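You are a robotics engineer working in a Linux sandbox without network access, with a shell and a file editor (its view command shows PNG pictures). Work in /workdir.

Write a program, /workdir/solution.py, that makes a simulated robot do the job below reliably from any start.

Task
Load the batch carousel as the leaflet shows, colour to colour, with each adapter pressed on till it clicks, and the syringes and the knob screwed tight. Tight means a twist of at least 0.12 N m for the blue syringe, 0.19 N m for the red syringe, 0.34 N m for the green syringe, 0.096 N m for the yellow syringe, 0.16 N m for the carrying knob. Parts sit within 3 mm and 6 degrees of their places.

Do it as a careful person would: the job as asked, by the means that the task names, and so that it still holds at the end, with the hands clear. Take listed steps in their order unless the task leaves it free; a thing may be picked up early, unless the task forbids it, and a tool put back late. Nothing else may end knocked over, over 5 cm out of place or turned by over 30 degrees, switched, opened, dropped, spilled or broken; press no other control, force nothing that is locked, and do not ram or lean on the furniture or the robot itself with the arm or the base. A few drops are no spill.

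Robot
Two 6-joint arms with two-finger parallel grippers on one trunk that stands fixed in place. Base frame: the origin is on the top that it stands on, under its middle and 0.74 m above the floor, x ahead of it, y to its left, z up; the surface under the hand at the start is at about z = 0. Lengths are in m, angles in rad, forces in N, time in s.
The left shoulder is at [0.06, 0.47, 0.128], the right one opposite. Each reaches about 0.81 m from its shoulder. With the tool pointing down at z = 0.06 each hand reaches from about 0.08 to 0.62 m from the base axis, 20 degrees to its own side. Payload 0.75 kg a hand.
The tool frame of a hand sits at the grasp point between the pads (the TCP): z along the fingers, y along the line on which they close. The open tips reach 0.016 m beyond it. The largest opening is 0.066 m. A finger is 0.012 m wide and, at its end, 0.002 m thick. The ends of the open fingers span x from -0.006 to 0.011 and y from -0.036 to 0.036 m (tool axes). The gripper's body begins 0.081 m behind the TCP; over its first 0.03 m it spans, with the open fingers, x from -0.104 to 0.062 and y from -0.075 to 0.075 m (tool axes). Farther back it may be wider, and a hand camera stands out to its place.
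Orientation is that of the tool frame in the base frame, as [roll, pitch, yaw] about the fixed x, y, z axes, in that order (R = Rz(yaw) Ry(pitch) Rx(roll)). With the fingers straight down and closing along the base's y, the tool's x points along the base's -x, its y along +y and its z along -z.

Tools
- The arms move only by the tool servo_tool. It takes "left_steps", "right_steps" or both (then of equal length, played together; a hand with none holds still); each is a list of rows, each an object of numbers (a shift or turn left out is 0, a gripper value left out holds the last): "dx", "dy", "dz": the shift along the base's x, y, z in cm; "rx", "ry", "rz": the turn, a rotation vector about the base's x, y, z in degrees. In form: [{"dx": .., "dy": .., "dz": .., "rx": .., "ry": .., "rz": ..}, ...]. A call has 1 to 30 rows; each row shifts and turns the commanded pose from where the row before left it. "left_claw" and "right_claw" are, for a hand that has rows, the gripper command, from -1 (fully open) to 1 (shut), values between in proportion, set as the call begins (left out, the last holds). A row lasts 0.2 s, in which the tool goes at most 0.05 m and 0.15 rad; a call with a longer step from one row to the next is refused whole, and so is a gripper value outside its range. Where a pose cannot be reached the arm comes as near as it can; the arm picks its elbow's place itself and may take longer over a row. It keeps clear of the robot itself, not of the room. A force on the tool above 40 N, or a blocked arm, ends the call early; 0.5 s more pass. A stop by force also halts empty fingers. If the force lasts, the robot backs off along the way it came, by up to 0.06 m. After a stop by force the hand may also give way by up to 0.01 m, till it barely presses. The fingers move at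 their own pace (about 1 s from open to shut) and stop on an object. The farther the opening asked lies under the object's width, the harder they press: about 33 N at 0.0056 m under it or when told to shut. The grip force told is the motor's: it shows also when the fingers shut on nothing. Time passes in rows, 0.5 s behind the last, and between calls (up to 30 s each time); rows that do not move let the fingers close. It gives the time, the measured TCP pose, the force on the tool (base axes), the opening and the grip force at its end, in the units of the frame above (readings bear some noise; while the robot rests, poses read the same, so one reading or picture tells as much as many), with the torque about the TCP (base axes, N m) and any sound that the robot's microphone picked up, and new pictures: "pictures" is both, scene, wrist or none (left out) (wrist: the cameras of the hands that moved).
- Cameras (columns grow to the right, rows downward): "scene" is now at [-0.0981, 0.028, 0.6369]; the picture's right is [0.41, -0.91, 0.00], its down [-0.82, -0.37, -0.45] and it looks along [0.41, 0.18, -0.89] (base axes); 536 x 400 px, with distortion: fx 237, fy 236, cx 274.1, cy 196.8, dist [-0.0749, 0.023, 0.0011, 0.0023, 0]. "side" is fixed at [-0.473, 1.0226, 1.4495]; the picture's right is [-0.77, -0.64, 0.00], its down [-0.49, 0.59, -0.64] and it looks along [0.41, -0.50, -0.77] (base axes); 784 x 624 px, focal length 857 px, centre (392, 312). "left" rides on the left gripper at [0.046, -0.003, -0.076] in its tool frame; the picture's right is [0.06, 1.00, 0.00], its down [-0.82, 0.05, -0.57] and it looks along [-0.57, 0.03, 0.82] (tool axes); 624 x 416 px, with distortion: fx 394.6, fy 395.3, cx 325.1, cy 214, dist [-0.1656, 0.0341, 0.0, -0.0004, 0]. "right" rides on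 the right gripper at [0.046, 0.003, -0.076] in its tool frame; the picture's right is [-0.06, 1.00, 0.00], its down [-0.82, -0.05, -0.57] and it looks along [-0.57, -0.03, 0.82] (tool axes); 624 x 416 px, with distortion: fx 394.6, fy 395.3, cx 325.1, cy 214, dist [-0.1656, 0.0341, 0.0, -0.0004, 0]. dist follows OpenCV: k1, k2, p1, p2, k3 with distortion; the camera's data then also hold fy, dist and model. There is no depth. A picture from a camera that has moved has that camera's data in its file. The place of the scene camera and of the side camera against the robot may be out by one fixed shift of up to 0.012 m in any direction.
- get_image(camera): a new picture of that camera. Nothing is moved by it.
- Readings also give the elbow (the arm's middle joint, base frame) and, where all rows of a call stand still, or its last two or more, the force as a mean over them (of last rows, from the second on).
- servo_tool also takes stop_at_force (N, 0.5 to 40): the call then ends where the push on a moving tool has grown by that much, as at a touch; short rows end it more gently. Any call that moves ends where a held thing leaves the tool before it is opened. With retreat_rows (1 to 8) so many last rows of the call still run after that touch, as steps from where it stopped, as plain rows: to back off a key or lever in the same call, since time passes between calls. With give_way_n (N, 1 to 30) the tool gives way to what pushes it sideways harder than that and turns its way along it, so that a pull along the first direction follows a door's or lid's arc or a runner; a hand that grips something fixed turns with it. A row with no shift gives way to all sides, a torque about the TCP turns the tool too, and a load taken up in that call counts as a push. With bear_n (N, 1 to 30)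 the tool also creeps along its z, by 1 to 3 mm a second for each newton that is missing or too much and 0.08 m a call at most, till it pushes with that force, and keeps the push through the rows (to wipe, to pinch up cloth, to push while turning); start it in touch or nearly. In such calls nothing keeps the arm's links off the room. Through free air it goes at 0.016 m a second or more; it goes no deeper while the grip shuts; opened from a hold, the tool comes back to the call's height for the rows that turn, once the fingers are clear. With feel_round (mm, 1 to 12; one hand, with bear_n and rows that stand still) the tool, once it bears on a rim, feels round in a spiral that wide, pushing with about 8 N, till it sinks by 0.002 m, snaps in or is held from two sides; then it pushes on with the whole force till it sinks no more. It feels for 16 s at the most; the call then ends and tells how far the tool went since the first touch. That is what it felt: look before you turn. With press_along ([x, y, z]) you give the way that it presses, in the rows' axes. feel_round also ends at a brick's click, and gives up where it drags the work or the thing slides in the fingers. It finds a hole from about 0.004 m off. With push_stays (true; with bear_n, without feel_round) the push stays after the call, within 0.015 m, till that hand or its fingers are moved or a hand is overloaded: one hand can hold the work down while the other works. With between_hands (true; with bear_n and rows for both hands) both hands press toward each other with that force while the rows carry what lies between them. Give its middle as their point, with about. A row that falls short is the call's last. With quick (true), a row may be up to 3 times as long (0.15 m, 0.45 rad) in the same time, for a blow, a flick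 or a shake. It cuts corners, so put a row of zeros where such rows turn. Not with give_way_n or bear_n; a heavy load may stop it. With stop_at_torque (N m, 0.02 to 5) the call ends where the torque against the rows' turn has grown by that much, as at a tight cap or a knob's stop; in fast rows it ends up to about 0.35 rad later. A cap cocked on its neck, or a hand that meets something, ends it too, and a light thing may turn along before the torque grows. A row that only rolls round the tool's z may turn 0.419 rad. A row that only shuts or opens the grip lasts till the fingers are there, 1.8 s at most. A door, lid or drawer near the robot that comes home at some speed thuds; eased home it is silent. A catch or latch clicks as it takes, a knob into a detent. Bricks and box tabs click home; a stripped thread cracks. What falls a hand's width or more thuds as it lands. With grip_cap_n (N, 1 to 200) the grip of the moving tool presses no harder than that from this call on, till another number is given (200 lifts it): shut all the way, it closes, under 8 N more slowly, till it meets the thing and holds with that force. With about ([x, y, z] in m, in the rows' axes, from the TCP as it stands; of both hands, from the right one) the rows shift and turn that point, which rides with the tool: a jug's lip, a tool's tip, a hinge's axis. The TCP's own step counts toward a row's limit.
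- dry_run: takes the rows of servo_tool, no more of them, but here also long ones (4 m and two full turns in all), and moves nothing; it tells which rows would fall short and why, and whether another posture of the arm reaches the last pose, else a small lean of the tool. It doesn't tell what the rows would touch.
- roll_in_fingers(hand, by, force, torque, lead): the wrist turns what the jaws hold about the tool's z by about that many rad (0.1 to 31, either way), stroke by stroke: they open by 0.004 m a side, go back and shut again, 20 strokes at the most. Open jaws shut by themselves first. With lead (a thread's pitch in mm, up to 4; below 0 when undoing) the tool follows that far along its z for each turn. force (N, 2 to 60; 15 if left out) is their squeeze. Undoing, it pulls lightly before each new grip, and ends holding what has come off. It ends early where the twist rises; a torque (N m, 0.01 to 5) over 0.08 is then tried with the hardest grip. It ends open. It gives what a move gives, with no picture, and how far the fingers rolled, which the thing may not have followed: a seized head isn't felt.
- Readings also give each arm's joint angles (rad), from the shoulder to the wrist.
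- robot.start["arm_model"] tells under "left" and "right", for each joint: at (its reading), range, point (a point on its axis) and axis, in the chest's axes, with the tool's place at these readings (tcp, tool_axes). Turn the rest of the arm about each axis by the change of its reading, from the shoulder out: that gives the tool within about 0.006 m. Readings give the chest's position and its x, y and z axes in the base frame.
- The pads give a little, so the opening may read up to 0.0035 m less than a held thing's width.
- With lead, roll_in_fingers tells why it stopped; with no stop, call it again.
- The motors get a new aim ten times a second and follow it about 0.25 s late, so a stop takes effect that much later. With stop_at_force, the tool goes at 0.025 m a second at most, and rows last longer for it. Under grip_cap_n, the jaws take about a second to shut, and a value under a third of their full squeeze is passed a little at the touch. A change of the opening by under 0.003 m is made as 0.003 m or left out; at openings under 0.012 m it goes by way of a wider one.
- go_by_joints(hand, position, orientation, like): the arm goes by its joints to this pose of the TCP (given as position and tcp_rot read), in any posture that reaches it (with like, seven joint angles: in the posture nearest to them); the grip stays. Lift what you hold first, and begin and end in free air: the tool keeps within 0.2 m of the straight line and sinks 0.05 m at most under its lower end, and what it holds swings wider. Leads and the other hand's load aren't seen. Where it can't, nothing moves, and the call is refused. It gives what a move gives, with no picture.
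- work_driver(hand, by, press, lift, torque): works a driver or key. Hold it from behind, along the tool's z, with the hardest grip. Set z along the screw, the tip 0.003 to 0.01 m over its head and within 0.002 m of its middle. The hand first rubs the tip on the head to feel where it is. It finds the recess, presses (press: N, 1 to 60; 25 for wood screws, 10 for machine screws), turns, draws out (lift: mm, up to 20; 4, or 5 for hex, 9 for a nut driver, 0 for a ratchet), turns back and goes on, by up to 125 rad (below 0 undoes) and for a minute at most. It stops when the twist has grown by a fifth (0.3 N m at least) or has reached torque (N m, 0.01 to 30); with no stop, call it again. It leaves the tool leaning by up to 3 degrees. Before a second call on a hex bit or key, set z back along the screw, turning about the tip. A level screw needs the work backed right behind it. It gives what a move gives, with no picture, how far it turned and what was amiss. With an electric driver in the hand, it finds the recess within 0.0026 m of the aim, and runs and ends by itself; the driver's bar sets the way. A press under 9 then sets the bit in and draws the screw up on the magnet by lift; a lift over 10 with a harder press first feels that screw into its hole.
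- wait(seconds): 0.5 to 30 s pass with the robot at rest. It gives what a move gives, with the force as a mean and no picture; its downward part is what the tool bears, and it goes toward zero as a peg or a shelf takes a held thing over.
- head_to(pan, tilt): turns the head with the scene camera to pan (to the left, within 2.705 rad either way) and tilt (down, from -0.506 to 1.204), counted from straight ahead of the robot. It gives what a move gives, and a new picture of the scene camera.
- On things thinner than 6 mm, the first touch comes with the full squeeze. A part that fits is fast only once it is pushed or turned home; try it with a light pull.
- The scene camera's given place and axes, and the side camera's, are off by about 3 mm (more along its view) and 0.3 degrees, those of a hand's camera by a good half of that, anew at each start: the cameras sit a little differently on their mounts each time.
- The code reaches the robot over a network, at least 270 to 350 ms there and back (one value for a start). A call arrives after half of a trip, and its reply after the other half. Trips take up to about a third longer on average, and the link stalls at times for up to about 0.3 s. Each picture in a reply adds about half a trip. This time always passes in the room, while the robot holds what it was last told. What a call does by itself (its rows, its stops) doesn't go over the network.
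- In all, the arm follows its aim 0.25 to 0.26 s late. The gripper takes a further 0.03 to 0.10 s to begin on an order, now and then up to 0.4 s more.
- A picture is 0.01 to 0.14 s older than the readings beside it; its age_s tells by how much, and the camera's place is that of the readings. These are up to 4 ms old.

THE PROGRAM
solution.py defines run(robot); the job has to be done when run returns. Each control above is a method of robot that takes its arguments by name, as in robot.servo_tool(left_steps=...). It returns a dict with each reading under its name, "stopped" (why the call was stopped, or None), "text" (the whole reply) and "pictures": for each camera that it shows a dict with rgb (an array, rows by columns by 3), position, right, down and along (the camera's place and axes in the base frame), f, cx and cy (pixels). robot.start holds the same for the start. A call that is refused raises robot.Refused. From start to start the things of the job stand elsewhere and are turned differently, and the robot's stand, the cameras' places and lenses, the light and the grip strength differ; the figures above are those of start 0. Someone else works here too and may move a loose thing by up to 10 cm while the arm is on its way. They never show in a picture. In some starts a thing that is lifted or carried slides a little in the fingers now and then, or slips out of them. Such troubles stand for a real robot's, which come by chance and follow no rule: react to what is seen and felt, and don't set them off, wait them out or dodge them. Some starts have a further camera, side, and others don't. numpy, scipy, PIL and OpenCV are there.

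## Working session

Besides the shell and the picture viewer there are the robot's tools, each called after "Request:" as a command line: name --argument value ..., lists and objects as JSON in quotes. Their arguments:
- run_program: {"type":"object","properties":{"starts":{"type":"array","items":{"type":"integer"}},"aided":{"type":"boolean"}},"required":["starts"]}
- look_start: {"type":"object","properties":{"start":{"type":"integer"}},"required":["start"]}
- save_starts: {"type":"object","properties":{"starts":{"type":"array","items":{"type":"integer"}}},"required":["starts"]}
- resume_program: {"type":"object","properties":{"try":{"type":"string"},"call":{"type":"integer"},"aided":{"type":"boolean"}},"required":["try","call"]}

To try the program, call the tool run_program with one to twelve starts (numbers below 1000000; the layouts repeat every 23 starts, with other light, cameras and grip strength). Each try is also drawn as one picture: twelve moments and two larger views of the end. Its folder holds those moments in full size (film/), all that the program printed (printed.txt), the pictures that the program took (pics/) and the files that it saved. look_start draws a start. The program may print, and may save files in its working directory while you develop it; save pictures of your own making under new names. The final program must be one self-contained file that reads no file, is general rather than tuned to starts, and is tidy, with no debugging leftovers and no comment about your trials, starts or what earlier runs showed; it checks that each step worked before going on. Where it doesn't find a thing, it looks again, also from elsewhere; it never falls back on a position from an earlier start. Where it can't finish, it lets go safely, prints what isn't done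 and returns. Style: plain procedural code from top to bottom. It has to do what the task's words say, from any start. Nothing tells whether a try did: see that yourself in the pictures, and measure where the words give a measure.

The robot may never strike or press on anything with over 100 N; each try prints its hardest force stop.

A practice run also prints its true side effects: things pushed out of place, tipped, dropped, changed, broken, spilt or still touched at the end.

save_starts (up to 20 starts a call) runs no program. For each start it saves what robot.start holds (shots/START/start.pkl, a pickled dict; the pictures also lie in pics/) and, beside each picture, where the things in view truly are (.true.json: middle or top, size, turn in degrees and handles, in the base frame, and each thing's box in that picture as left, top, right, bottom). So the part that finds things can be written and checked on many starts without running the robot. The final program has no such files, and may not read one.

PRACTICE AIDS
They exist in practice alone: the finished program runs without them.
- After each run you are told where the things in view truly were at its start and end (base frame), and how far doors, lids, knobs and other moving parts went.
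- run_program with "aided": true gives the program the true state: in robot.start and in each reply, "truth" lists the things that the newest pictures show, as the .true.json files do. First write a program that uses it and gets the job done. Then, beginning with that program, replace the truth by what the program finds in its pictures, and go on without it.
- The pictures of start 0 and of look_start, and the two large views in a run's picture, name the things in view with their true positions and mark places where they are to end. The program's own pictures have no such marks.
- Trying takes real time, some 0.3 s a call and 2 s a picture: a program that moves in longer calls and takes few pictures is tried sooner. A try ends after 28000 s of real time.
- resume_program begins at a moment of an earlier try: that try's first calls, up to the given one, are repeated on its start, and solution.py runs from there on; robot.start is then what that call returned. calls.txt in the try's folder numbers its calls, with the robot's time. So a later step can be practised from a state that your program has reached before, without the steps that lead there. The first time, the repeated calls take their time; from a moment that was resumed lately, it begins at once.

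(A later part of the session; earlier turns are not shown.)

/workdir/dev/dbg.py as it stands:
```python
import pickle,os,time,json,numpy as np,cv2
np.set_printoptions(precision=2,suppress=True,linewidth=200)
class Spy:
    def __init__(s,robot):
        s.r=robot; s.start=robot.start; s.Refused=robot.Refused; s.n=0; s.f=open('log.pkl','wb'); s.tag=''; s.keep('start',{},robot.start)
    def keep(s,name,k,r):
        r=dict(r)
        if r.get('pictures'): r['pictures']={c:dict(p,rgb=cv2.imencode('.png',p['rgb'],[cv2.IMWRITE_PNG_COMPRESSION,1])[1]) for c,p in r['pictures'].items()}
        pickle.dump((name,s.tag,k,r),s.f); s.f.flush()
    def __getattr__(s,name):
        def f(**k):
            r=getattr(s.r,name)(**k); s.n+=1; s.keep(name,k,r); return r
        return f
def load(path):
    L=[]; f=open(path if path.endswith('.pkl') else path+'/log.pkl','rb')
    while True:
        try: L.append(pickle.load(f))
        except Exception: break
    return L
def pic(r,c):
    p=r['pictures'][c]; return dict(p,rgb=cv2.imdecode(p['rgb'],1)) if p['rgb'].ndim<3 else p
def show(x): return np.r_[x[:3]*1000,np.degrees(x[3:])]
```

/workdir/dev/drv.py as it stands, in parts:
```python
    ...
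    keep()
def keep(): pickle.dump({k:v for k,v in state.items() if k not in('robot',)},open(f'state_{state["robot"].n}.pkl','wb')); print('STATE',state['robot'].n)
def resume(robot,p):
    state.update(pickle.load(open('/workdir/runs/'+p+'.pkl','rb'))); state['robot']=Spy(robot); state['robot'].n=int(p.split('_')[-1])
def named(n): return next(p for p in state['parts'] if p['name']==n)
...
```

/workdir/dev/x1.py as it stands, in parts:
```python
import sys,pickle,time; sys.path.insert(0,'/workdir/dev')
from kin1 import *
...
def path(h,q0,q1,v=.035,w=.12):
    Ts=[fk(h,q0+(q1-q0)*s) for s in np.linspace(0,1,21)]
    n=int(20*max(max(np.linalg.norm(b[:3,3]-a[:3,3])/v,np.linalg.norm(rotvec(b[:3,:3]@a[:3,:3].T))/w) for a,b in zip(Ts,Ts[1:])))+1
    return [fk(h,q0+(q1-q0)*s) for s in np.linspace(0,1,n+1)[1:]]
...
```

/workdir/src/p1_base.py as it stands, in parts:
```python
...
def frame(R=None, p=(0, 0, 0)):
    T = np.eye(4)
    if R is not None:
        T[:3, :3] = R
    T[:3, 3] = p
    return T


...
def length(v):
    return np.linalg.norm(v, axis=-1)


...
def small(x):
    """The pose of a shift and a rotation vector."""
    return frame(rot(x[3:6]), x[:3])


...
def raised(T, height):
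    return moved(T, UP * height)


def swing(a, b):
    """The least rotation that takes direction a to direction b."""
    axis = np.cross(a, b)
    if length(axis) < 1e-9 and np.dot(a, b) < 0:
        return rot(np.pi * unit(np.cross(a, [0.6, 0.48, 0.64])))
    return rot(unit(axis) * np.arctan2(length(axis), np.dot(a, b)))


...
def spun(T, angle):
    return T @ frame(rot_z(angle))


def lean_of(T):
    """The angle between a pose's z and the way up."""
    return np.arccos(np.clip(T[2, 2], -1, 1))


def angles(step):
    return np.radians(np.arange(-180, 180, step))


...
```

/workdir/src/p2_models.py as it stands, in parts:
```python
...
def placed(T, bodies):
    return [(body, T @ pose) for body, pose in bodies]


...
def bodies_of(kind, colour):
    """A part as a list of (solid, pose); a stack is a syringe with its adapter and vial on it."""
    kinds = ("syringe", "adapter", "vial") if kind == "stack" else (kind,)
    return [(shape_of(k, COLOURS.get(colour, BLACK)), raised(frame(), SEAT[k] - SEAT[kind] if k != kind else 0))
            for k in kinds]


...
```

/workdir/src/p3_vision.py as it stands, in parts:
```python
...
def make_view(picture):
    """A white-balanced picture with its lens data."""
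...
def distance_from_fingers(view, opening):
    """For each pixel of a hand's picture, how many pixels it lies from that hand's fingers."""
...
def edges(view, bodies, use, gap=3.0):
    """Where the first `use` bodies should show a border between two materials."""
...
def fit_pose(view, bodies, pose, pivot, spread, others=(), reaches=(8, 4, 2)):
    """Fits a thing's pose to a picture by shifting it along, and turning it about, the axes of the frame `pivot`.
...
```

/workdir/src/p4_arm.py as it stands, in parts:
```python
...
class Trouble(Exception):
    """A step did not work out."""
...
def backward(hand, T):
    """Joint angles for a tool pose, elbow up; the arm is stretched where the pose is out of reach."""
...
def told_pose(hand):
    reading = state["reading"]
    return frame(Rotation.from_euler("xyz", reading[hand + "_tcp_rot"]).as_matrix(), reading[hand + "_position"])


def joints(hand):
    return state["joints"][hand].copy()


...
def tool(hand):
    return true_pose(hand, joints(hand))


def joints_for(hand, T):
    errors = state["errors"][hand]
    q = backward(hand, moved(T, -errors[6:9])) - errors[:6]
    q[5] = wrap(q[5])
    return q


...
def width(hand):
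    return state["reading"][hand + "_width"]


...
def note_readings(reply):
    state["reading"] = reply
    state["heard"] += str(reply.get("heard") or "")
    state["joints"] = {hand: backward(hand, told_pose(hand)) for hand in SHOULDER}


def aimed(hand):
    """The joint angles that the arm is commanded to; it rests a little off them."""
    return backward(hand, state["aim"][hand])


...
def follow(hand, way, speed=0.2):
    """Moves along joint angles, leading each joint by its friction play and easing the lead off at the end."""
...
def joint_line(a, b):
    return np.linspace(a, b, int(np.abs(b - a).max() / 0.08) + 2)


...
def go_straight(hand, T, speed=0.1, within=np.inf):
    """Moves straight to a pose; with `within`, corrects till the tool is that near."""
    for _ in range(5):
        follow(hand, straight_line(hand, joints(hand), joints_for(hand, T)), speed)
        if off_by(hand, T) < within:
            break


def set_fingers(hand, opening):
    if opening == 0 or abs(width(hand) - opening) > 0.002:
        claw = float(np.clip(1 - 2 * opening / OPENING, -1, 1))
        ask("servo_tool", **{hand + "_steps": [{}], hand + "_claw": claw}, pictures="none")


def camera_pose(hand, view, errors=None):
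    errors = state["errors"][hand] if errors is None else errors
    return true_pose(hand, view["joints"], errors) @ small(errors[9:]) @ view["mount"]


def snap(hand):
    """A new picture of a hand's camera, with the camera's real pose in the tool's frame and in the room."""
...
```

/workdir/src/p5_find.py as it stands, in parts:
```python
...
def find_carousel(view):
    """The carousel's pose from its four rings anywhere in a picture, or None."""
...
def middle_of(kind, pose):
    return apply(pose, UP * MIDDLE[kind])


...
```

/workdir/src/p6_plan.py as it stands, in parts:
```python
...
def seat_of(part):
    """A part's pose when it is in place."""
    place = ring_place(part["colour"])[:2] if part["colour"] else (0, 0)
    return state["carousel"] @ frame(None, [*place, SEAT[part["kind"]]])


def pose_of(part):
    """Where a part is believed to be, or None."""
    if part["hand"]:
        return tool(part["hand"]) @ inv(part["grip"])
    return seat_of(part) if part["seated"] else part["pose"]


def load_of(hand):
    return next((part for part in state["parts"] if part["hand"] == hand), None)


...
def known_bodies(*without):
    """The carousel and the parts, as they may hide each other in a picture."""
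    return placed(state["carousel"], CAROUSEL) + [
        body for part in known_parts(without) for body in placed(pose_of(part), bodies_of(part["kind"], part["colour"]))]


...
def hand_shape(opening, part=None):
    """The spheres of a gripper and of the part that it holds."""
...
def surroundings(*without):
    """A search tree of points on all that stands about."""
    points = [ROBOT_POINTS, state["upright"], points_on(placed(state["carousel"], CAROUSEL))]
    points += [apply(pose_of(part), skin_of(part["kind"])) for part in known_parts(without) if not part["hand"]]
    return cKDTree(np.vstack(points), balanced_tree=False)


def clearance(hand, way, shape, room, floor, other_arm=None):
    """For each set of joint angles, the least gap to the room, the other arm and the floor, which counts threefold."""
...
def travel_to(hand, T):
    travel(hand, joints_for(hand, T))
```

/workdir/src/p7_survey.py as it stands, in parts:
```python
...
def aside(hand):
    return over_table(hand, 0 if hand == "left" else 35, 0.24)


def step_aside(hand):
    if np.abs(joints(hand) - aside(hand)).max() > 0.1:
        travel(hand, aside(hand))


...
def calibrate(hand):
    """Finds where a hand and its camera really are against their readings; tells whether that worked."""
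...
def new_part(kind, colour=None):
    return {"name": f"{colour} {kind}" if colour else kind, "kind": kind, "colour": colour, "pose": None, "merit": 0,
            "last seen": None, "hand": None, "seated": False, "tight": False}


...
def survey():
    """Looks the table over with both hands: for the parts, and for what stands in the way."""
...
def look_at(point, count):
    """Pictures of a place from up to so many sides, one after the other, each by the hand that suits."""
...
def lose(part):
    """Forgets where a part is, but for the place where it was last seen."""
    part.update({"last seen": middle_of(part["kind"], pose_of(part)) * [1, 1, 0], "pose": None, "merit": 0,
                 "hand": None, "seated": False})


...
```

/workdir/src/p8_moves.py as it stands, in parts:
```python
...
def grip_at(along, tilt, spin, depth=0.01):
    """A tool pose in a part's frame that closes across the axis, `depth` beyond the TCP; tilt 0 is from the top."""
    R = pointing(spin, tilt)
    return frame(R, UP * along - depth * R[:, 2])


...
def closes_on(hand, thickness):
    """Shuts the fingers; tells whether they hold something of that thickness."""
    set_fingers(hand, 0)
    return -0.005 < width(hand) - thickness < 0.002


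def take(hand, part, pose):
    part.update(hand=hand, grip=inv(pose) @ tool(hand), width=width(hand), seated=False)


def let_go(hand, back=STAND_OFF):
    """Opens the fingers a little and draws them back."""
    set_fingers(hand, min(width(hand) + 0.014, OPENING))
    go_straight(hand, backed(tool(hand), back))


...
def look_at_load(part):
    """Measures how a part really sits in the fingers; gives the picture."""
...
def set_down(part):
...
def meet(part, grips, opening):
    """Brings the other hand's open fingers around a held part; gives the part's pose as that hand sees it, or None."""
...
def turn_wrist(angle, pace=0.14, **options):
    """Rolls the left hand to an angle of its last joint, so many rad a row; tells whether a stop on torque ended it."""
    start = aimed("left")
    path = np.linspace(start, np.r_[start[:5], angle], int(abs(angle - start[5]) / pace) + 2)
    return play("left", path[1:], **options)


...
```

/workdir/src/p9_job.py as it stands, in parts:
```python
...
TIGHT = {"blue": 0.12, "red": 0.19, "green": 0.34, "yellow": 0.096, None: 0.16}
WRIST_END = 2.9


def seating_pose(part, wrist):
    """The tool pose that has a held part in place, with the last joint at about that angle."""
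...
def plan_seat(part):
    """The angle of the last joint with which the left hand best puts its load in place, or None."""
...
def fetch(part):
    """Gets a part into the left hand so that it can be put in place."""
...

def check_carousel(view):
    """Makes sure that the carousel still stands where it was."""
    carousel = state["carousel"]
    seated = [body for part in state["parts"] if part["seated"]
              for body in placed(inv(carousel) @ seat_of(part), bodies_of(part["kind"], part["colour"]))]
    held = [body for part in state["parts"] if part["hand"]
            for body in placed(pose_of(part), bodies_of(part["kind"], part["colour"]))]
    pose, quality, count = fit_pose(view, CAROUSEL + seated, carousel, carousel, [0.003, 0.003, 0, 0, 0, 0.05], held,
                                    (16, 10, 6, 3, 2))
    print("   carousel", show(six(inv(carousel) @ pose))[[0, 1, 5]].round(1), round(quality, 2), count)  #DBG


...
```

Request:
resume_program --try "022_start14" --call 176 --aided true

```text
start 14: the program ran to its end; ended at 664 s after 111 calls; force stops 0; side effects: tc knob is still touched; picture: runs/024_start14/film.png
truly, at the start (base frame, m): batch carousel middle [0.29, 0.19, 0.024], turned -90.0 degrees; blue vial cup middle [0.236, 0.372, 0.012], turned -4.0 degrees; blue vial middle [0.371, 0.478, 0.029], turned -131.0 degrees; red vial cup middle [0.151, 0.309, 0.012], turned -94.0 degrees; red vial middle [0.44, 0.395, 0.029], turned -117.0 degrees; green vial cup middle [0.338, 0.392, 0.012], turned -98.0 degrees; green vial middle [0.002, 0.321, 0.029], turned 17.0 degrees; yellow vial cup middle [0.227, 0.488, 0.012], turned -116.0 degrees; yellow vial middle [0.472, 0.466, 0.029], turned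 80.0 degrees; blue vial adapter middle [0.429, 0.284, 0.015], turned 125.0 degrees; blue syringe middle [0.372, -0.115, 0.016], turned -102.0 degrees; red vial adapter middle [0.538, -0.171, 0.015], turned 70.0 degrees; red syringe middle [0.124, -0.151, 0.009], turned 171.0 degrees; green vial adapter middle [0.094, 0.167, 0.015], turned 84.0 degrees; green syringe middle [0.118, 0.062, 0.009], turned -116.0 degrees; yellow vial adapter middle [0.284, -0.005, 0.015], turned 50.0 degrees
truly, at the end (base frame, m): batch carousel middle [0.29, 0.194, 0.024], turned -99.0 degrees; blue vial cup middle [0.236, 0.372, 0.012], turned -4.0 degrees; blue vial middle [0.371, 0.478, 0.029], turned -131.0 degrees; red vial cup middle [0.151, 0.309, 0.012], turned -94.0 degrees; red vial middle [0.44, 0.395, 0.029], turned -117.0 degrees; green vial cup middle [0.338, 0.392, 0.012], turned -98.0 degrees; green vial middle [0.002, 0.321, 0.029], turned 17.0 degrees; yellow vial cup middle [0.227, 0.488, 0.012], turned -116.0 degrees; yellow vial middle [0.472, 0.466, 0.029], turned 80.0 degrees; blue vial adapter middle [0.429, 0.284, 0.015], turned 125.0 degrees; blue syringe middle [0.372, -0.115, 0.016], turned -102.0 degrees; red vial adapter middle [0.538, -0.171, 0.015], turned 70.0 degrees; red syringe middle [0.124, -0.151, 0.009], turned 171.0 degrees; green vial adapter middle [0.094, 0.167, 0.015], turned 84.0 degrees; green syringe middle [0.118, 0.062, 0.009], turned -116.0 degrees; yellow vial adapter middle [0.284, -0.005, 0.015], turned 50.0 degrees
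stroke 190 163.7 lag 0.043 0.06 -0.3 0.0279  [-89.0]
stroke 202 -12.0 lag 0.007 -0.074 0.2 0.0279  [-90.0]
STATE 203
more 208 -11.7 lag 0.043 0.286 0.1 0.0279  [-90.0]
more 214 -8.7 lag 0.03 0.173 0.1 0.0279  [-90.0]
more 220 -7.0 lag 0.041 0.289 0.0 0.0279  [-90.0]
more 226 -4.3 lag 0.034 0.242 0.1 0.0279  [-90.0]
more 232 -3.0 lag 0.051 0.319 0.1 0.0279  [-90.0]
more 238 -0.5 lag 0.047 0.366 0.1 0.0279  [-90.0]
more 244 2.1 lag 0.041 0.334 -0.1 0.0279  [-90.0]
more 250 3.8 lag 0.052 0.383 -0.1 0.0279  [-90.0]
more 256 4.7 lag 0.076 0.62 -0.1 0.0279  [-91.0]
more 262 6.9 lag 0.077 0.648 0.0 0.0279  [-92.0]
more 268 9.0 lag 0.081 0.663 0.0 0.0281  [-93.0]
more 274 12.2 lag 0.065 0.587 0.0 0.0279  [-95.0]
more 280 14.2 lag 0.071 0.594 0.0 0.0282  [-97.0]
more 286 17.5 lag 0.053 0.475 0.1 0.0281  [-99.0]
```

```bash
cd /workdir; python3 - <<'E'
p='src/p9_job.py'; s=open(p).read()
a=s.index("def check_carousel(view):")
s=s[:a]+'''def bodies_at(part, pose):
    return placed(pose, bodies_of(part["kind"], part["colour"]))


def follow_carousel(view, reach=16):
    """Fits the carousel and what is on it anew to a picture; tells whether it was found about where it stood."""
    carousel = state["carousel"]
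    seated = [body for part in state["parts"] if part["seated"] for body in bodies_at(part, inv(carousel) @ seat_of(part))]
    held = [body for part in state["parts"] if part["hand"] for body in bodies_at(part, pose_of(part))]
    pose, quality, count = fit_pose(view, CAROUSEL + seated, carousel, carousel, [0.003, 0.003, 0, 0, 0, 0.05], held,
                                    (reach, 10, 6, 3, 2))
    print("   carousel", show(six(inv(carousel) @ pose))[[0, 1, 5]].round(1), round(quality, 2), count)  #DBG
    if quality > 0.55 and count > 150:
        state["carousel"] = pose
    return quality > 0.5


def height_over_seat(part):
    return (inv(seat_of(part)) @ pose_of(part))[2, 3]


def lower_into_place(part, height):
    """Carries a part over its place and lowers it till its foot is asked to be at that height over its seat."""
    wrist, entry = plan_seat(part), ENTRY[part["kind"]]
    if wrist is None:
        raise Trouble(f"the {part['name']} cannot be put in place as it is held")
    step_aside("right")
    travel_to("left", raised(seating_pose(part, wrist), entry + 0.03))
    follow_carousel(look_at_load(part))
    if plan_seat(part) is None:
        raise Trouble(f"the {part['name']} has slid in the fingers")
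    T = seating_pose(part, wrist)
    go_straight("left", raised(T, entry + 0.008), within=0.0008)
    if entry > 0.01:
        go_straight("left", raised(T, entry - 0.006), speed=0.03)
        if height_over_seat(part) > entry - 0.002:
            raise Trouble(f"the {part['name']} stands on the rim")
    go_straight("left", raised(T, height), speed=0.03)
    print("   lowered", (inv(seat_of(part)) @ pose_of(part))[:3, 3].round(4) * 1000, state["reading"]["left_contact_force"], state["heard"], state["robot"].n)  #DBG


def sits_right(view, part):
    """Whether a picture shows a part in its place."""
    seat = seat_of(part)
    pose, quality, count = fit_pose(view, bodies_of(part["kind"], part["colour"]), seat, seat,
                                    [0.002, 0.002, 0.002, 0.02, 0.02, 0], known_bodies(part), (10, 6, 3, 2))
    miss = six(inv(seat) @ pose)
    print("   seated", part["name"], show(miss).round(1), round(quality, 2), count)  #DBG
    return quality > 0.5 and count > 25 and length(miss[:2]) < 0.0035 and abs(miss[2]) < 0.003 and lean_of(small(miss)) < 0.1


def leave_in_place(part):
    """Lets go of a part on the carousel and looks whether it sits right."""
    part.update(hand=None, seated=True)
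    let_go("left")
    set_fingers("left", OPENING)
    tag("seated " + part["name"])  #DBG
    if not (sits_right(snap("left"), part)
            or any(sits_right(view, part) for view in look_at(middle_of(part["kind"], seat_of(part)), 2))):
        lose(part)
        raise Trouble(f"the {part['name']} does not sit right")
    part["done"] = True


def twist():
    """The torque with which the left wrist's motor screws, as a mean of some readings."""
    torques = [ask("wait", seconds=0.5)["left_ft_torque"] for _ in range(2)]
    return -np.mean(torques, axis=0) @ told_pose("left")[:3, 2]


def take_new_stroke(part):
    """Lets go of a part that is held fast, turns the wrist back by most of a turn and grips again."""
    set_fingers("left", 0.042)
    turn_wrist(-WRIST_END if part["kind"] == "knob" else joints("left")[5] - np.pi)
    set_fingers("left", 0)
    if abs(width("left") - part["width"]) > 0.005:
        raise Trouble(f"the {part['name']} was not gripped again")


def screw_tight(part, strokes):
    """Screws a part on till it bottoms, and then in small steps till the twist is reached."""
    for _ in range(strokes):
        if turn_wrist(WRIST_END, 0.07, stop_at_torque=0.08):
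            break
        take_new_stroke(part)
    else:
        raise Trouble(f"the {part['name']} does not get tight")
    print("   bottomed", _, np.degrees(joints("left")[5]).round(), state["robot"].n)  #DBG
    if joints("left")[5] > WRIST_END - 0.8:
        take_new_stroke(part)
    needed, twists = TIGHT[part["colour"]] + WRIST_FRICTION, [0.0]
    while twists[-1] < needed + 0.075 and len(twists) < 28:
        turn_wrist(aimed("left")[5] + 0.028, 0.015)
        twists.append(twist())
    print("   twists", np.round(twists, 2).tolist(), width("left"), width("right"), state["heard"], state["robot"].n)  #DBG
    turn_wrist(joints("left")[5] - 0.01)
    if max(twists) < needed + 0.02:
        raise Trouble(f"the {part['name']} slips before it is tight")
    part["tight"] = True


def load_knob(part):
    if part["seated"]:
        T = seat_of(part) @ grip_at(TOP_GRIP["knob"][0], 0, 0)
        T = spun(T, -WRIST_END - joints_for("left", T)[5])
        set_fingers("left", OPENING)
        travel_to("left", raised(T, STAND_OFF))
        go_straight("left", raised(T, 0.003), within=0.001)
        if not closes_on("left", TOP_GRIP["knob"][1]):
            lose(part)
            raise Trouble("the knob is not on its stud")
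        take("left", part, raised(seat_of(part), 0.003))
        go_straight("left", raised(T, -0.002), speed=0.03)
    else:
        fetch(part)
        lower_into_place(part, 0.0005)
    part.update(hand=None, seated=True)
    screw_tight(part, 9)
    let_go("left")
    set_fingers("left", OPENING)
    for view in look_at(middle_of("knob", seat_of(part)), 3):
        if follow_carousel(view, 30) and sits_right(view, part):
            part["done"] = True
            return
    raise Trouble("the knob does not sit right")


def load_cup_or_vial(part):
    fetch(part)
    lower_into_place(part, -0.002)
    if height_over_seat(part) > 0.003:
        raise Trouble(f"the {part['name']} did not go in")
    leave_in_place(part)


def load_adapter(part):
    fetch(part)
    state["heard"] = ""
    lower_into_place(part, -0.002)
    for _ in range(4):
        if state["heard"]:
            break
        go_straight("left", raised(tool("left"), -0.003), speed=0.03)
        print("   press", round(height_over_seat(part) * 1000, 1), state["reading"]["left_contact_force"], state["heard"])  #DBG
    if not state["heard"]:
        raise Trouble(f"the {part['name']} did not click")
    leave_in_place(part)


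def start_thread(part):
    """Screws a syringe nearly home on its adapter and lifts it; the adapter and the vial have to come along."""
    lower_into_place(part, -0.001)
    if height_over_seat(part) > 0.0055:
        raise Trouble(f"the {part['name']} did not go over its adapter's stud")
    turn_wrist(WRIST_END, 0.1)
    print("   threaded", (inv(seat_of(part)) @ pose_of(part))[:3, 3].round(4) * 1000, state["reading"]["left_contact_force"], state["robot"].n)  #DBG
    below = [p for p in state["parts"] if p["colour"] == part["colour"] and p["kind"] in ("vial", "adapter")]
    state["parts"] = [p for p in state["parts"] if not any(p is gone for gone in below)]
    part["kind"] = "stack"
    T = seating_pose(part, joints("left")[5])
    go_straight("left", raised(T, 0.004), speed=0.03, within=0.001)
    go_straight("left", raised(T, ENTRY["stack"] + 0.025), speed=0.04)
    tag("lifted " + part["name"])  #DBG
    view, bodies = snap("left"), bodies_of("stack", part["colour"])
    along, behind = (fit_pose(view, bodies[1:], pose, pose, [0.001] * 3 + [0.01] * 3,
                              placed(pose_of(part), bodies[:1]) + known_bodies(part), (6, 4, 2))[1]
                     for pose in (pose_of(part), seat_of(part)))
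    print("   lifted", round(along, 2), round(behind, 2))  #DBG
    if behind > along:
        part["kind"] = "syringe"
        state["parts"] += below
        raise Trouble(f"the {part['name']}'s thread did not catch")


def load_syringe(part):
    """A vial would turn in its cup, so the right hand holds the adapter in the air while the left tightens."""
    fetch(part)
    if part["kind"] == "syringe":
        start_thread(part)
    if not part["tight"]:
        skirt = SEAT["adapter"] - SEAT["syringe"] + 0.007
        grips = [grip_at(skirt, np.pi / 2, spin, 0) for spin in angles(15)]
        if meet(part, grips, 0.05) is None or not closes_on("right", TOP_GRIP["adapter"][1]):
            raise Trouble(f"the right hand did not get hold of the {part['colour']} adapter")
        screw_tight(part, 4)
        let_go("right")
        step_aside("right")
        fetch(part)
    lower_into_place(part, -0.002)
    if height_over_seat(part) > 0.003:
        raise Trouble(f"the {part['colour']} vial did not go back into its cup")
    leave_in_place(part)


def recover():
    """After a failed step: notes what has been dropped, and brings both hands into free air."""
    ask("wait", seconds=1.0)
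    for hand in sorted(SHOULDER, key=lambda hand: load_of(hand) is not None):
        part = load_of(hand)
        if part and width(hand) < part["width"] - 0.006:
            lose(part)
            part = None
        shape = hand_shape(width(hand), part)
        try:
            if clearance(hand, [joints(hand)], shape, surroundings(), 0.01)[0] > 0.02:
                continue
            if part:
                go_straight(hand, raised(tool(hand), 0.035), speed=0.05)
            else:
                let_go(hand, 0.05)
        except Trouble as trouble:
            print(trouble)


STEPS = (("knob", load_knob), ("cup", load_cup_or_vial), ("vial", load_cup_or_vial), ("adapter", load_adapter),
         ("syringe", load_syringe))


def do_step(step, load):
    """Loads all parts of one step of the leaflet, the far places first; one that fails gets more tries later."""
    def ready(part):
        earlier = [name for name, _ in STEPS[1:[name for name, _ in STEPS].index(step)]]
        return all(p["done"] for p in state["parts"] if p["colour"] == part["colour"] and p["kind"] in earlier)

    queue = [part for part in state["parts"] if part["name"].endswith(step) and not part["done"] and ready(part)]
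    queue.sort(key=lambda part: -length(seat_of(part)[:3, 3] - SHOULDER["left"]))
    while queue:
        part = queue.pop(0)
        print(part["name"], state["robot"].n, round(state["reading"]["time"]))  #DBG
        keep()  #DBG
        try:
            load(part)
        except Trouble as trouble:
            print(trouble)
            state["troubles"].append(f'{state["robot"].n} {trouble}')  #DBG
            recover()
            part["failures"] += 1
            if part["failures"] < 7:
                queue.insert(0 if part["hand"] or part["kind"] == "stack" else len(queue), part)
            elif part["hand"]:
                set_down(part)


def get_ready(robot):
    """Calibrates both hands on the carousel and finds the parts."""
    note_readings(robot.start)
    for hand in SHOULDER:
        T = told_pose(hand)
        state["aim"][hand] = frame(swing(T[:3, 2], -UP) @ T[:3, :3], T[:3, 3])
        state["mount"][hand] = inv(T) @ make_view(robot.start["pictures"][hand])["pose"]
    for hand in ("right", "left"):
        follow(hand, joint_line(joints(hand), aside(hand)))
    tag("scene")  #DBG
    state["carousel"] = find_carousel(make_view(ask("get_image", camera="scene")["pictures"]["scene"]))
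    if state["carousel"] is None:
        raise Trouble("the carousel is nowhere to be seen")
    for hand in SHOULDER:
        if not calibrate(hand):
            raise Trouble(f"the {hand} hand does not see the carousel")
    survey()
    print("missing", [p["name"] for p in state["parts"] if p["pose"] is None], "sockets", len(state["sockets"]))  #DBG


def run(robot):
    state.update(robot=robot, heard="", aim={}, mount={}, errors={hand: np.zeros(15) for hand in SHOULDER}, sockets=[],
                 upright=np.zeros((0, 3)),
                 parts=[new_part("knob")] + [new_part(step, colour) for step, _ in STEPS[1:] for colour in COLOURS])
    try:
        get_ready(robot)
        for step, load in STEPS:
            do_step(step, load)
        step_aside("left")
    except Trouble as trouble:
        print(trouble)
    left_over = [part["name"] for part in state["parts"] if not part["done"]]
    print("Not done: " + ", ".join(left_over) if left_over else "The carousel is loaded.")
'''
s=s.replace("WRIST_END = 2.9\n","WRIST_END, WRIST_FRICTION = 2.9, 0.055\n")
open(p,'w').write(s)
p='src/p7_survey.py'; s=open(p).read()
s=s.replace('''"seated": False, "tight": False}''','''"seated": False, "tight": False, "done": False, "failures": 0}''')
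open(p,'w').write(s)
E
cat > dev/lib.py <<'E'
import sys,glob; sys.path.insert(0,'/workdir/dev')
from dbg import *
import builtins,traceback
for _f in sorted(glob.glob('/workdir/src/p[1-9]*.py')): exec(compile(open(_f).read(),_f,'exec'))
job_run=run; del run
def mounts(L):
    state.setdefault('heard',''); note_readings(L[0][3]); state['mount']={h:inv(told_pose(h))@make_view(pic(L[0][3],h))['pose'] for h in SHOULDER}
def view_of(r,h,errors=None,opening=.066):
    v=make_view(pic(r,h))
    if h=='scene': return v
    errors=np.zeros(15) if errors is None else errors
    v['mount']=state['mount'][h]; v['joints']=backward(h,v['pose']@inv(v['mount']))
    v['pose']=camera_pose(h,v,errors); v['in_tool']=small(errors[9:])@v['mount']; v['free']=distance_from_fingers(v,opening)
    return v
def draw(view,bodies,use=None,sc=2,im=None,col=(255,0,255)):
    if im is None: im=cv2.resize(np.clip(view['image'],0,255).astype(np.uint8)[:,:,::-1],None,fx=sc,fy=sc,interpolation=cv2.INTER_CUBIC).copy()
    if bodies:
        for p in edges(view,bodies,use or len(bodies))['pixels']:
            cv2.circle(im,(int(((p[0]+.5)*sc-.5)*16),int(((p[1]+.5)*sc-.5)*16)),12,col,-1,cv2.LINE_AA,4)
    return im
def tag(t):
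    if 'robot' in state: state['robot'].tag=t
def keep(): pickle.dump({k:v for k,v in state.items() if k not in('robot','log')},open(f'state_{state["robot"].n}.pkl','wb'))
def resume(robot,p):
    state.update(pickle.load(open('/workdir/runs/'+p+'.pkl','rb'))); state['robot']=Spy(robot); state['robot'].n=int(p.split('_')[-1]); state['troubles']=[]
def named(n): return next(p for p in state['parts'] if p['name']==n)
def print(*a,**k):
    if isinstance(state.get('robot'),Spy): 
        with open('dbg.txt','a') as f: builtins.print(*a,**k,file=f)
    else: builtins.print(*a,**k)
def summary():
    builtins.print('left over',[p['name'] for p in state['parts'] if not p['done']],'cpu',round(time.process_time()),'troubles',[t[:90] for t in state['troubles']])
def whole(robot):
    state['troubles']=[]
    try: job_run(Spy(robot))
    except Exception: builtins.print(traceback.format_exc()[-900:])
    summary()
def rest(robot,p):
    resume(robot,p)
    try:
        for step,ld in STEPS: do_step(step,ld)
        step_aside('left')
    except Exception: builtins.print(traceback.format_exc()[-900:])
    summary()
E
echo "from lib import *" > dev/drv.py
cat > solution.py <<'E'
import sys; sys.path.insert(0,'/workdir/dev')
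from lib import *
def run(robot): whole(robot)
E
python3 -c "import solution"
```

```text
(no output)
```

Request:
run_program --starts '[0,12,14]' --aided true

```text
start 0: the program ran to its end; ended at 2171 s after 845 calls; force stops 0; side effects: none; picture: runs/025_start0/film.png
truly, at the start (base frame, m): batch carousel middle [0.281, 0.2, 0.024], turned -86.0 degrees; blue vial cup middle [0.13, 0.257, 0.012], turned 11.0 degrees; blue vial middle [0.273, 0.368, 0.029], turned 28.0 degrees; red vial cup middle [0.29, 0.434, 0.012], turned 121.0 degrees; red vial middle [0.117, 0.338, 0.029], turned 58.0 degrees; green vial cup middle [0.365, 0.427, 0.012], turned -92.0 degrees; green vial middle [0.429, 0.188, 0.029], turned -177.0 degrees; yellow vial cup middle [0.201, 0.383, 0.012], turned 151.0 degrees; yellow vial middle [0.428, 0.457, 0.029], turned 85.0 degrees; blue vial adapter middle [0.361, 0.017, 0.015], turned 75.0 degrees; blue syringe middle [0.121, 0.017, 0.009], turned 30.0 degrees; red vial adapter middle [0.443, 0.135, 0.015], turned 169.0 degrees; red syringe middle [0.256, -0.144, 0.009], turned 76.0 degrees; green vial adapter middle [0.284, 0.026, 0.015], turned -8.0 degrees; green syringe middle [0.216, 0.005, 0.009], turned -6.0 degrees; yellow vial adapter middle [0.103, 0.181, 0.015], turned 83.0 degrees
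truly, at the end (base frame, m): batch carousel middle [0.286, 0.203, 0.024], turned -90.0 degrees; blue vial cup middle [0.239, 0.25, 0.03], turned 38.0 degrees; blue vial middle [0.24, 0.249, 0.052], turned 176.0 degrees; red vial cup middle [0.332, 0.249, 0.03], turned -3.0 degrees; red vial middle [0.117, 0.338, 0.029], turned 58.0 degrees; green vial cup middle [0.156, 0.102, 0.012], turned 178.0 degrees; green vial middle [0.429, 0.188, 0.029], turned -177.0 degrees; yellow vial cup middle [0.239, 0.157, 0.03], turned -162.0 degrees; yellow vial middle [0.24, 0.157, 0.052], turned 45.0 degrees; blue vial adapter middle [0.239, 0.25, 0.085], turned -79.0 degrees; blue syringe middle [0.239, 0.25, 0.142], turned 132.0 degrees; red vial adapter middle [0.443, 0.135, 0.015], turned 169.0 degrees; red syringe middle [0.256, -0.144, 0.009], turned 76.0 degrees; green vial adapter middle [0.284, 0.026, 0.015], turned -8.0 degrees; green syringe middle [0.216, 0.005, 0.009], turned -6.0 degrees; yellow vial adapter middle [0.24, 0.157, 0.086], turned 118.0 degrees
left over ['green cup', 'red cup', 'green vial', 'red vial', 'green adapter', 'red adapter', 'green syringe', 'red syringe'] cpu 338 troubles ['197 no clear way for the left arm', '199 no clear way for the left arm', '201 no clear way for the left arm', '203 no clear way for the left arm', '205 no clear way for the left arm', '207 no clear way for the left arm', '209 no clear way for the left arm', '273 the red cup does not sit right', '314 the red cup was not gripped', '358 the red cup could not be approached', '386 the red cup could not be approached', '432 the red cup was not gripped', '476 the red cup could not be approached', '510 the red cup could not be approached']

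start 12: the program ran to its end; ended at 2919 s after 1041 calls; force stops 1, the hardest at 44 N; side effects: none; picture: runs/025_start12/film.png
truly, at the start (base frame, m): batch carousel middle [0.274, 0.194, 0.024], turned 86.0 degrees; blue vial cup middle [0.434, 0.247, 0.012], turned -87.0 degrees; blue vial middle [0.419, 0.44, 0.029], turned -79.0 degrees; red vial cup middle [0.32, 0.348, 0.012], turned 36.0 degrees; red vial middle [0.492, 0.463, 0.029], turned 150.0 degrees; green vial cup middle [0.291, 0.438, 0.012], turned 57.0 degrees; green vial middle [0.225, 0.371, 0.029], turned 46.0 degrees; yellow vial cup middle [0.098, 0.329, 0.012], turned 172.0 degrees; yellow vial middle [0.414, 0.351, 0.029], turned -174.0 degrees; blue vial adapter middle [0.187, -0.111, 0.015], turned 46.0 degrees; blue syringe middle [0.389, -0.159, 0.009], turned 54.0 degrees; red vial adapter middle [0.309, -0.027, 0.015], turned 179.0 degrees; red syringe middle [0.319, -0.152, 0.012], turned 26.0 degrees; green vial adapter middle [0.481, -0.146, 0.015], turned 23.0 degrees; green syringe middle [0.429, 0.148, 0.009], turned 71.0 degrees; yellow vial adapter middle [0.082, 0.159, 0.015], turned -96.0 degrees
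truly, at the end (base frame, m): batch carousel middle [0.276, 0.197, 0.024], turned 65.0 degrees; blue vial cup middle [0.299, 0.135, 0.03], turned 14.0 degrees; blue vial middle [0.3, 0.135, 0.052], turned -45.0 degrees; red vial cup middle [0.215, 0.175, 0.03], turned 72.0 degrees; red vial middle [0.215, 0.174, 0.052], turned 47.0 degrees; green vial cup middle [0.253, 0.259, 0.03], turned 11.0 degrees; green vial middle [0.225, 0.371, 0.029], turned 46.0 degrees; yellow vial cup middle [0.338, 0.221, 0.03], turned -163.0 degrees; yellow vial middle [0.414, 0.351, 0.029], turned -174.0 degrees; blue vial adapter middle [0.3, 0.135, 0.086], turned 130.0 degrees; blue syringe middle [0.3, 0.135, 0.142], turned 73.0 degrees; red vial adapter middle [0.215, 0.175, 0.085], turned 168.0 degrees; red syringe middle [0.215, 0.176, 0.142], turned -172.0 degrees; green vial adapter middle [0.481, -0.146, 0.015], turned 23.0 degrees; green syringe middle [0.429, 0.148, 0.009], turned 71.0 degrees; yellow vial adapter middle [0.082, 0.159, 0.015], turned -96.0 degrees
left over ['yellow cup', 'green cup', 'yellow vial', 'green vial', 'yellow adapter', 'green adapter', 'yellow syringe', 'green syringe'] cpu 732 troubles ['202 the blue cup did not go in', '243 the yellow cup does not sit right', '299 the green cup does not sit right', '335 the yellow cup could not be approached', '361 the green cup was not gripped', '409 the yellow cup was not gripped', '435 the green cup was not gripped', '487 the yellow cup does not sit right', '501 the green cup was not gripped', '546 the yellow cup does not sit right', '563 the green cup was not gripped', '587 the yellow cup was not gripped', '606 the green cup was not gripped', '650 the yellow cup was not gripped', '673 the left arm was stopped: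 stopped in row 3 (left hand): the force on the tool passed i']

start 14: the program ran to its end; ended at 2450 s after 1052 calls; force stops 0; side effects: none; picture: runs/025_start14/film.png
truly, at the start (base frame, m): batch carousel middle [0.29, 0.19, 0.024], turned -90.0 degrees; blue vial cup middle [0.236, 0.372, 0.012], turned -4.0 degrees; blue vial middle [0.371, 0.478, 0.029], turned -131.0 degrees; red vial cup middle [0.151, 0.309, 0.012], turned -94.0 degrees; red vial middle [0.44, 0.395, 0.029], turned -117.0 degrees; green vial cup middle [0.338, 0.392, 0.012], turned -98.0 degrees; green vial middle [0.002, 0.321, 0.029], turned 17.0 degrees; yellow vial cup middle [0.227, 0.488, 0.012], turned -116.0 degrees; yellow vial middle [0.472, 0.466, 0.029], turned 80.0 degrees; blue vial adapter middle [0.429, 0.284, 0.015], turned 125.0 degrees; blue syringe middle [0.372, -0.115, 0.016], turned -102.0 degrees; red vial adapter middle [0.538, -0.171, 0.015], turned 70.0 degrees; red syringe middle [0.124, -0.151, 0.009], turned 171.0 degrees; green vial adapter middle [0.094, 0.167, 0.015], turned 84.0 degrees; green syringe middle [0.118, 0.062, 0.009], turned -116.0 degrees; yellow vial adapter middle [0.284, -0.005, 0.015], turned 50.0 degrees
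truly, at the end (base frame, m): batch carousel middle [0.29, 0.19, 0.024], turned -95.0 degrees; blue vial cup middle [0.249, 0.24, 0.03], turned -37.0 degrees; blue vial middle [0.249, 0.239, 0.052], turned 15.0 degrees; red vial cup middle [0.341, 0.231, 0.03], turned 173.0 degrees; red vial middle [0.342, 0.23, 0.052], turned 42.0 degrees; green vial cup middle [0.332, 0.138, 0.03], turned 42.0 degrees; green vial middle [0.152, -0.002, 0.029], turned 29.0 degrees; yellow vial cup middle [0.24, 0.147, 0.03], turned -115.0 degrees; yellow vial middle [0.241, 0.147, 0.052], turned 3.0 degrees; blue vial adapter middle [0.249, 0.239, 0.085], turned 12.0 degrees; blue syringe middle [0.248, 0.24, 0.142], turned 129.0 degrees; red vial adapter middle [0.538, -0.171, 0.015], turned 70.0 degrees; red syringe middle [0.124, -0.151, 0.009], turned 171.0 degrees; green vial adapter middle [0.152, -0.002, 0.063], turned 66.0 degrees; green syringe middle [0.156, 0.002, 0.12], turned -148.0 degrees; yellow vial adapter middle [0.241, 0.147, 0.085], turned 55.0 degrees
left over ['red adapter', 'green syringe', 'red syringe'] cpu 153 troubles ['185 the knob does not sit right', '216 the knob does not sit right', '306 the red cup has moved', '560 the red adapter has moved', '598 the red adapter has moved', '612 the red adapter has moved', '630 the red adapter has moved', '645 the red adapter has moved', '656 the red adapter has moved', '670 the red adapter has moved', '779 the green syringe stands on the rim', '790 the green syringe stands on the rim', '801 the green syringe stands on the rim', '812 the green syringe stands on the rim', '823 the green syringe stands on the rim', '834 the green syringe stands on the rim', '845 the green syringe stands on the rim']
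```

```bash
cd /workdir; wc -l src/*; cat solution.py; cat dev/lib.py
```

```text
  118 src/p1_base.py
   91 src/p2_models.py
  219 src/p3_vision.py
  194 src/p4_arm.py
  153 src/p5_find.py
  165 src/p6_plan.py
  191 src/p7_survey.py
  258 src/p8_moves.py
  332 src/p9_job.py
 1721 total
import sys; sys.path.insert(0,'/workdir/dev')
from lib import *
def run(robot): whole(robot)
import sys,glob; sys.path.insert(0,'/workdir/dev')
from dbg import *
import builtins,traceback
for _f in sorted(glob.glob('/workdir/src/p[1-9]*.py')): exec(compile(open(_f).read(),_f,'exec'))
job_run=run; del run
def mounts(L):
    state.setdefault('heard',''); note_readings(L[0][3]); state['mount']={h:inv(told_pose(h))@make_view(pic(L[0][3],h))['pose'] for h in SHOULDER}
def view_of(r,h,errors=None,opening=.066):
    v=make_view(pic(r,h))
    if h=='scene': return v
    errors=np.zeros(15) if errors is None else errors
    v['mount']=state['mount'][h]; v['joints']=backward(h,v['pose']@inv(v['mount']))
    v['pose']=camera_pose(h,v,errors); v['in_tool']=small(errors[9:])@v['mount']; v['free']=distance_from_fingers(v,opening)
    return v
def draw(view,bodies,use=None,sc=2,im=None,col=(255,0,255)):
    if im is None: im=cv2.resize(np.clip(view['image'],0,255).astype(np.uint8)[:,:,::-1],None,fx=sc,fy=sc,interpolation=cv2.INTER_CUBIC).copy()
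    if bodies:
        for p in edges(view,bodies,use or len(bodies))['pixels']:
            cv2.circle(im,(int(((p[0]+.5)*sc-.5)*16),int(((p[1]+.5)*sc-.5)*16)),12,col,-1,cv2.LINE_AA,4)
    return im
def tag(t):
    if 'robot' in state: state['robot'].tag=t
def keep(): pickle.dump({k:v for k,v in state.items() if k not in('robot','log')},open(f'state_{state["robot"].n}.pkl','wb'))
def resume(robot,p):
    state.update(pickle.load(open('/workdir/runs/'+p+'.pkl','rb'))); state['robot']=Spy(robot); state['robot'].n=int(p.split('_')[-1]); state['troubles']=[]
def named(n): return next(p for p in state['parts'] if p['name']==n)
def print(*a,**k):
    if isinstance(state.get('robot'),Spy): 
        with open('dbg.txt','a') as f: builtins.print(*a,**k,file=f)
    else: builtins.print(*a,**k)
def summary():
    builtins.print('left over',[p['name'] for p in state['parts'] if not p['done']],'cpu',round(time.process_time()),'troubles',[t[:90] for t in state['troubles']])
def whole(robot):
    state['troubles']=[]
    try: job_run(Spy(robot))
    except Exception: builtins.print(traceback.format_exc()[-900:])
    summary()
def rest(robot,p):
    resume(robot,p)
    try:
        for step,ld in STEPS: do_step(step,ld)
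        step_aside('left')
    except Exception: builtins.print(traceback.format_exc()[-900:])
    summary()
```

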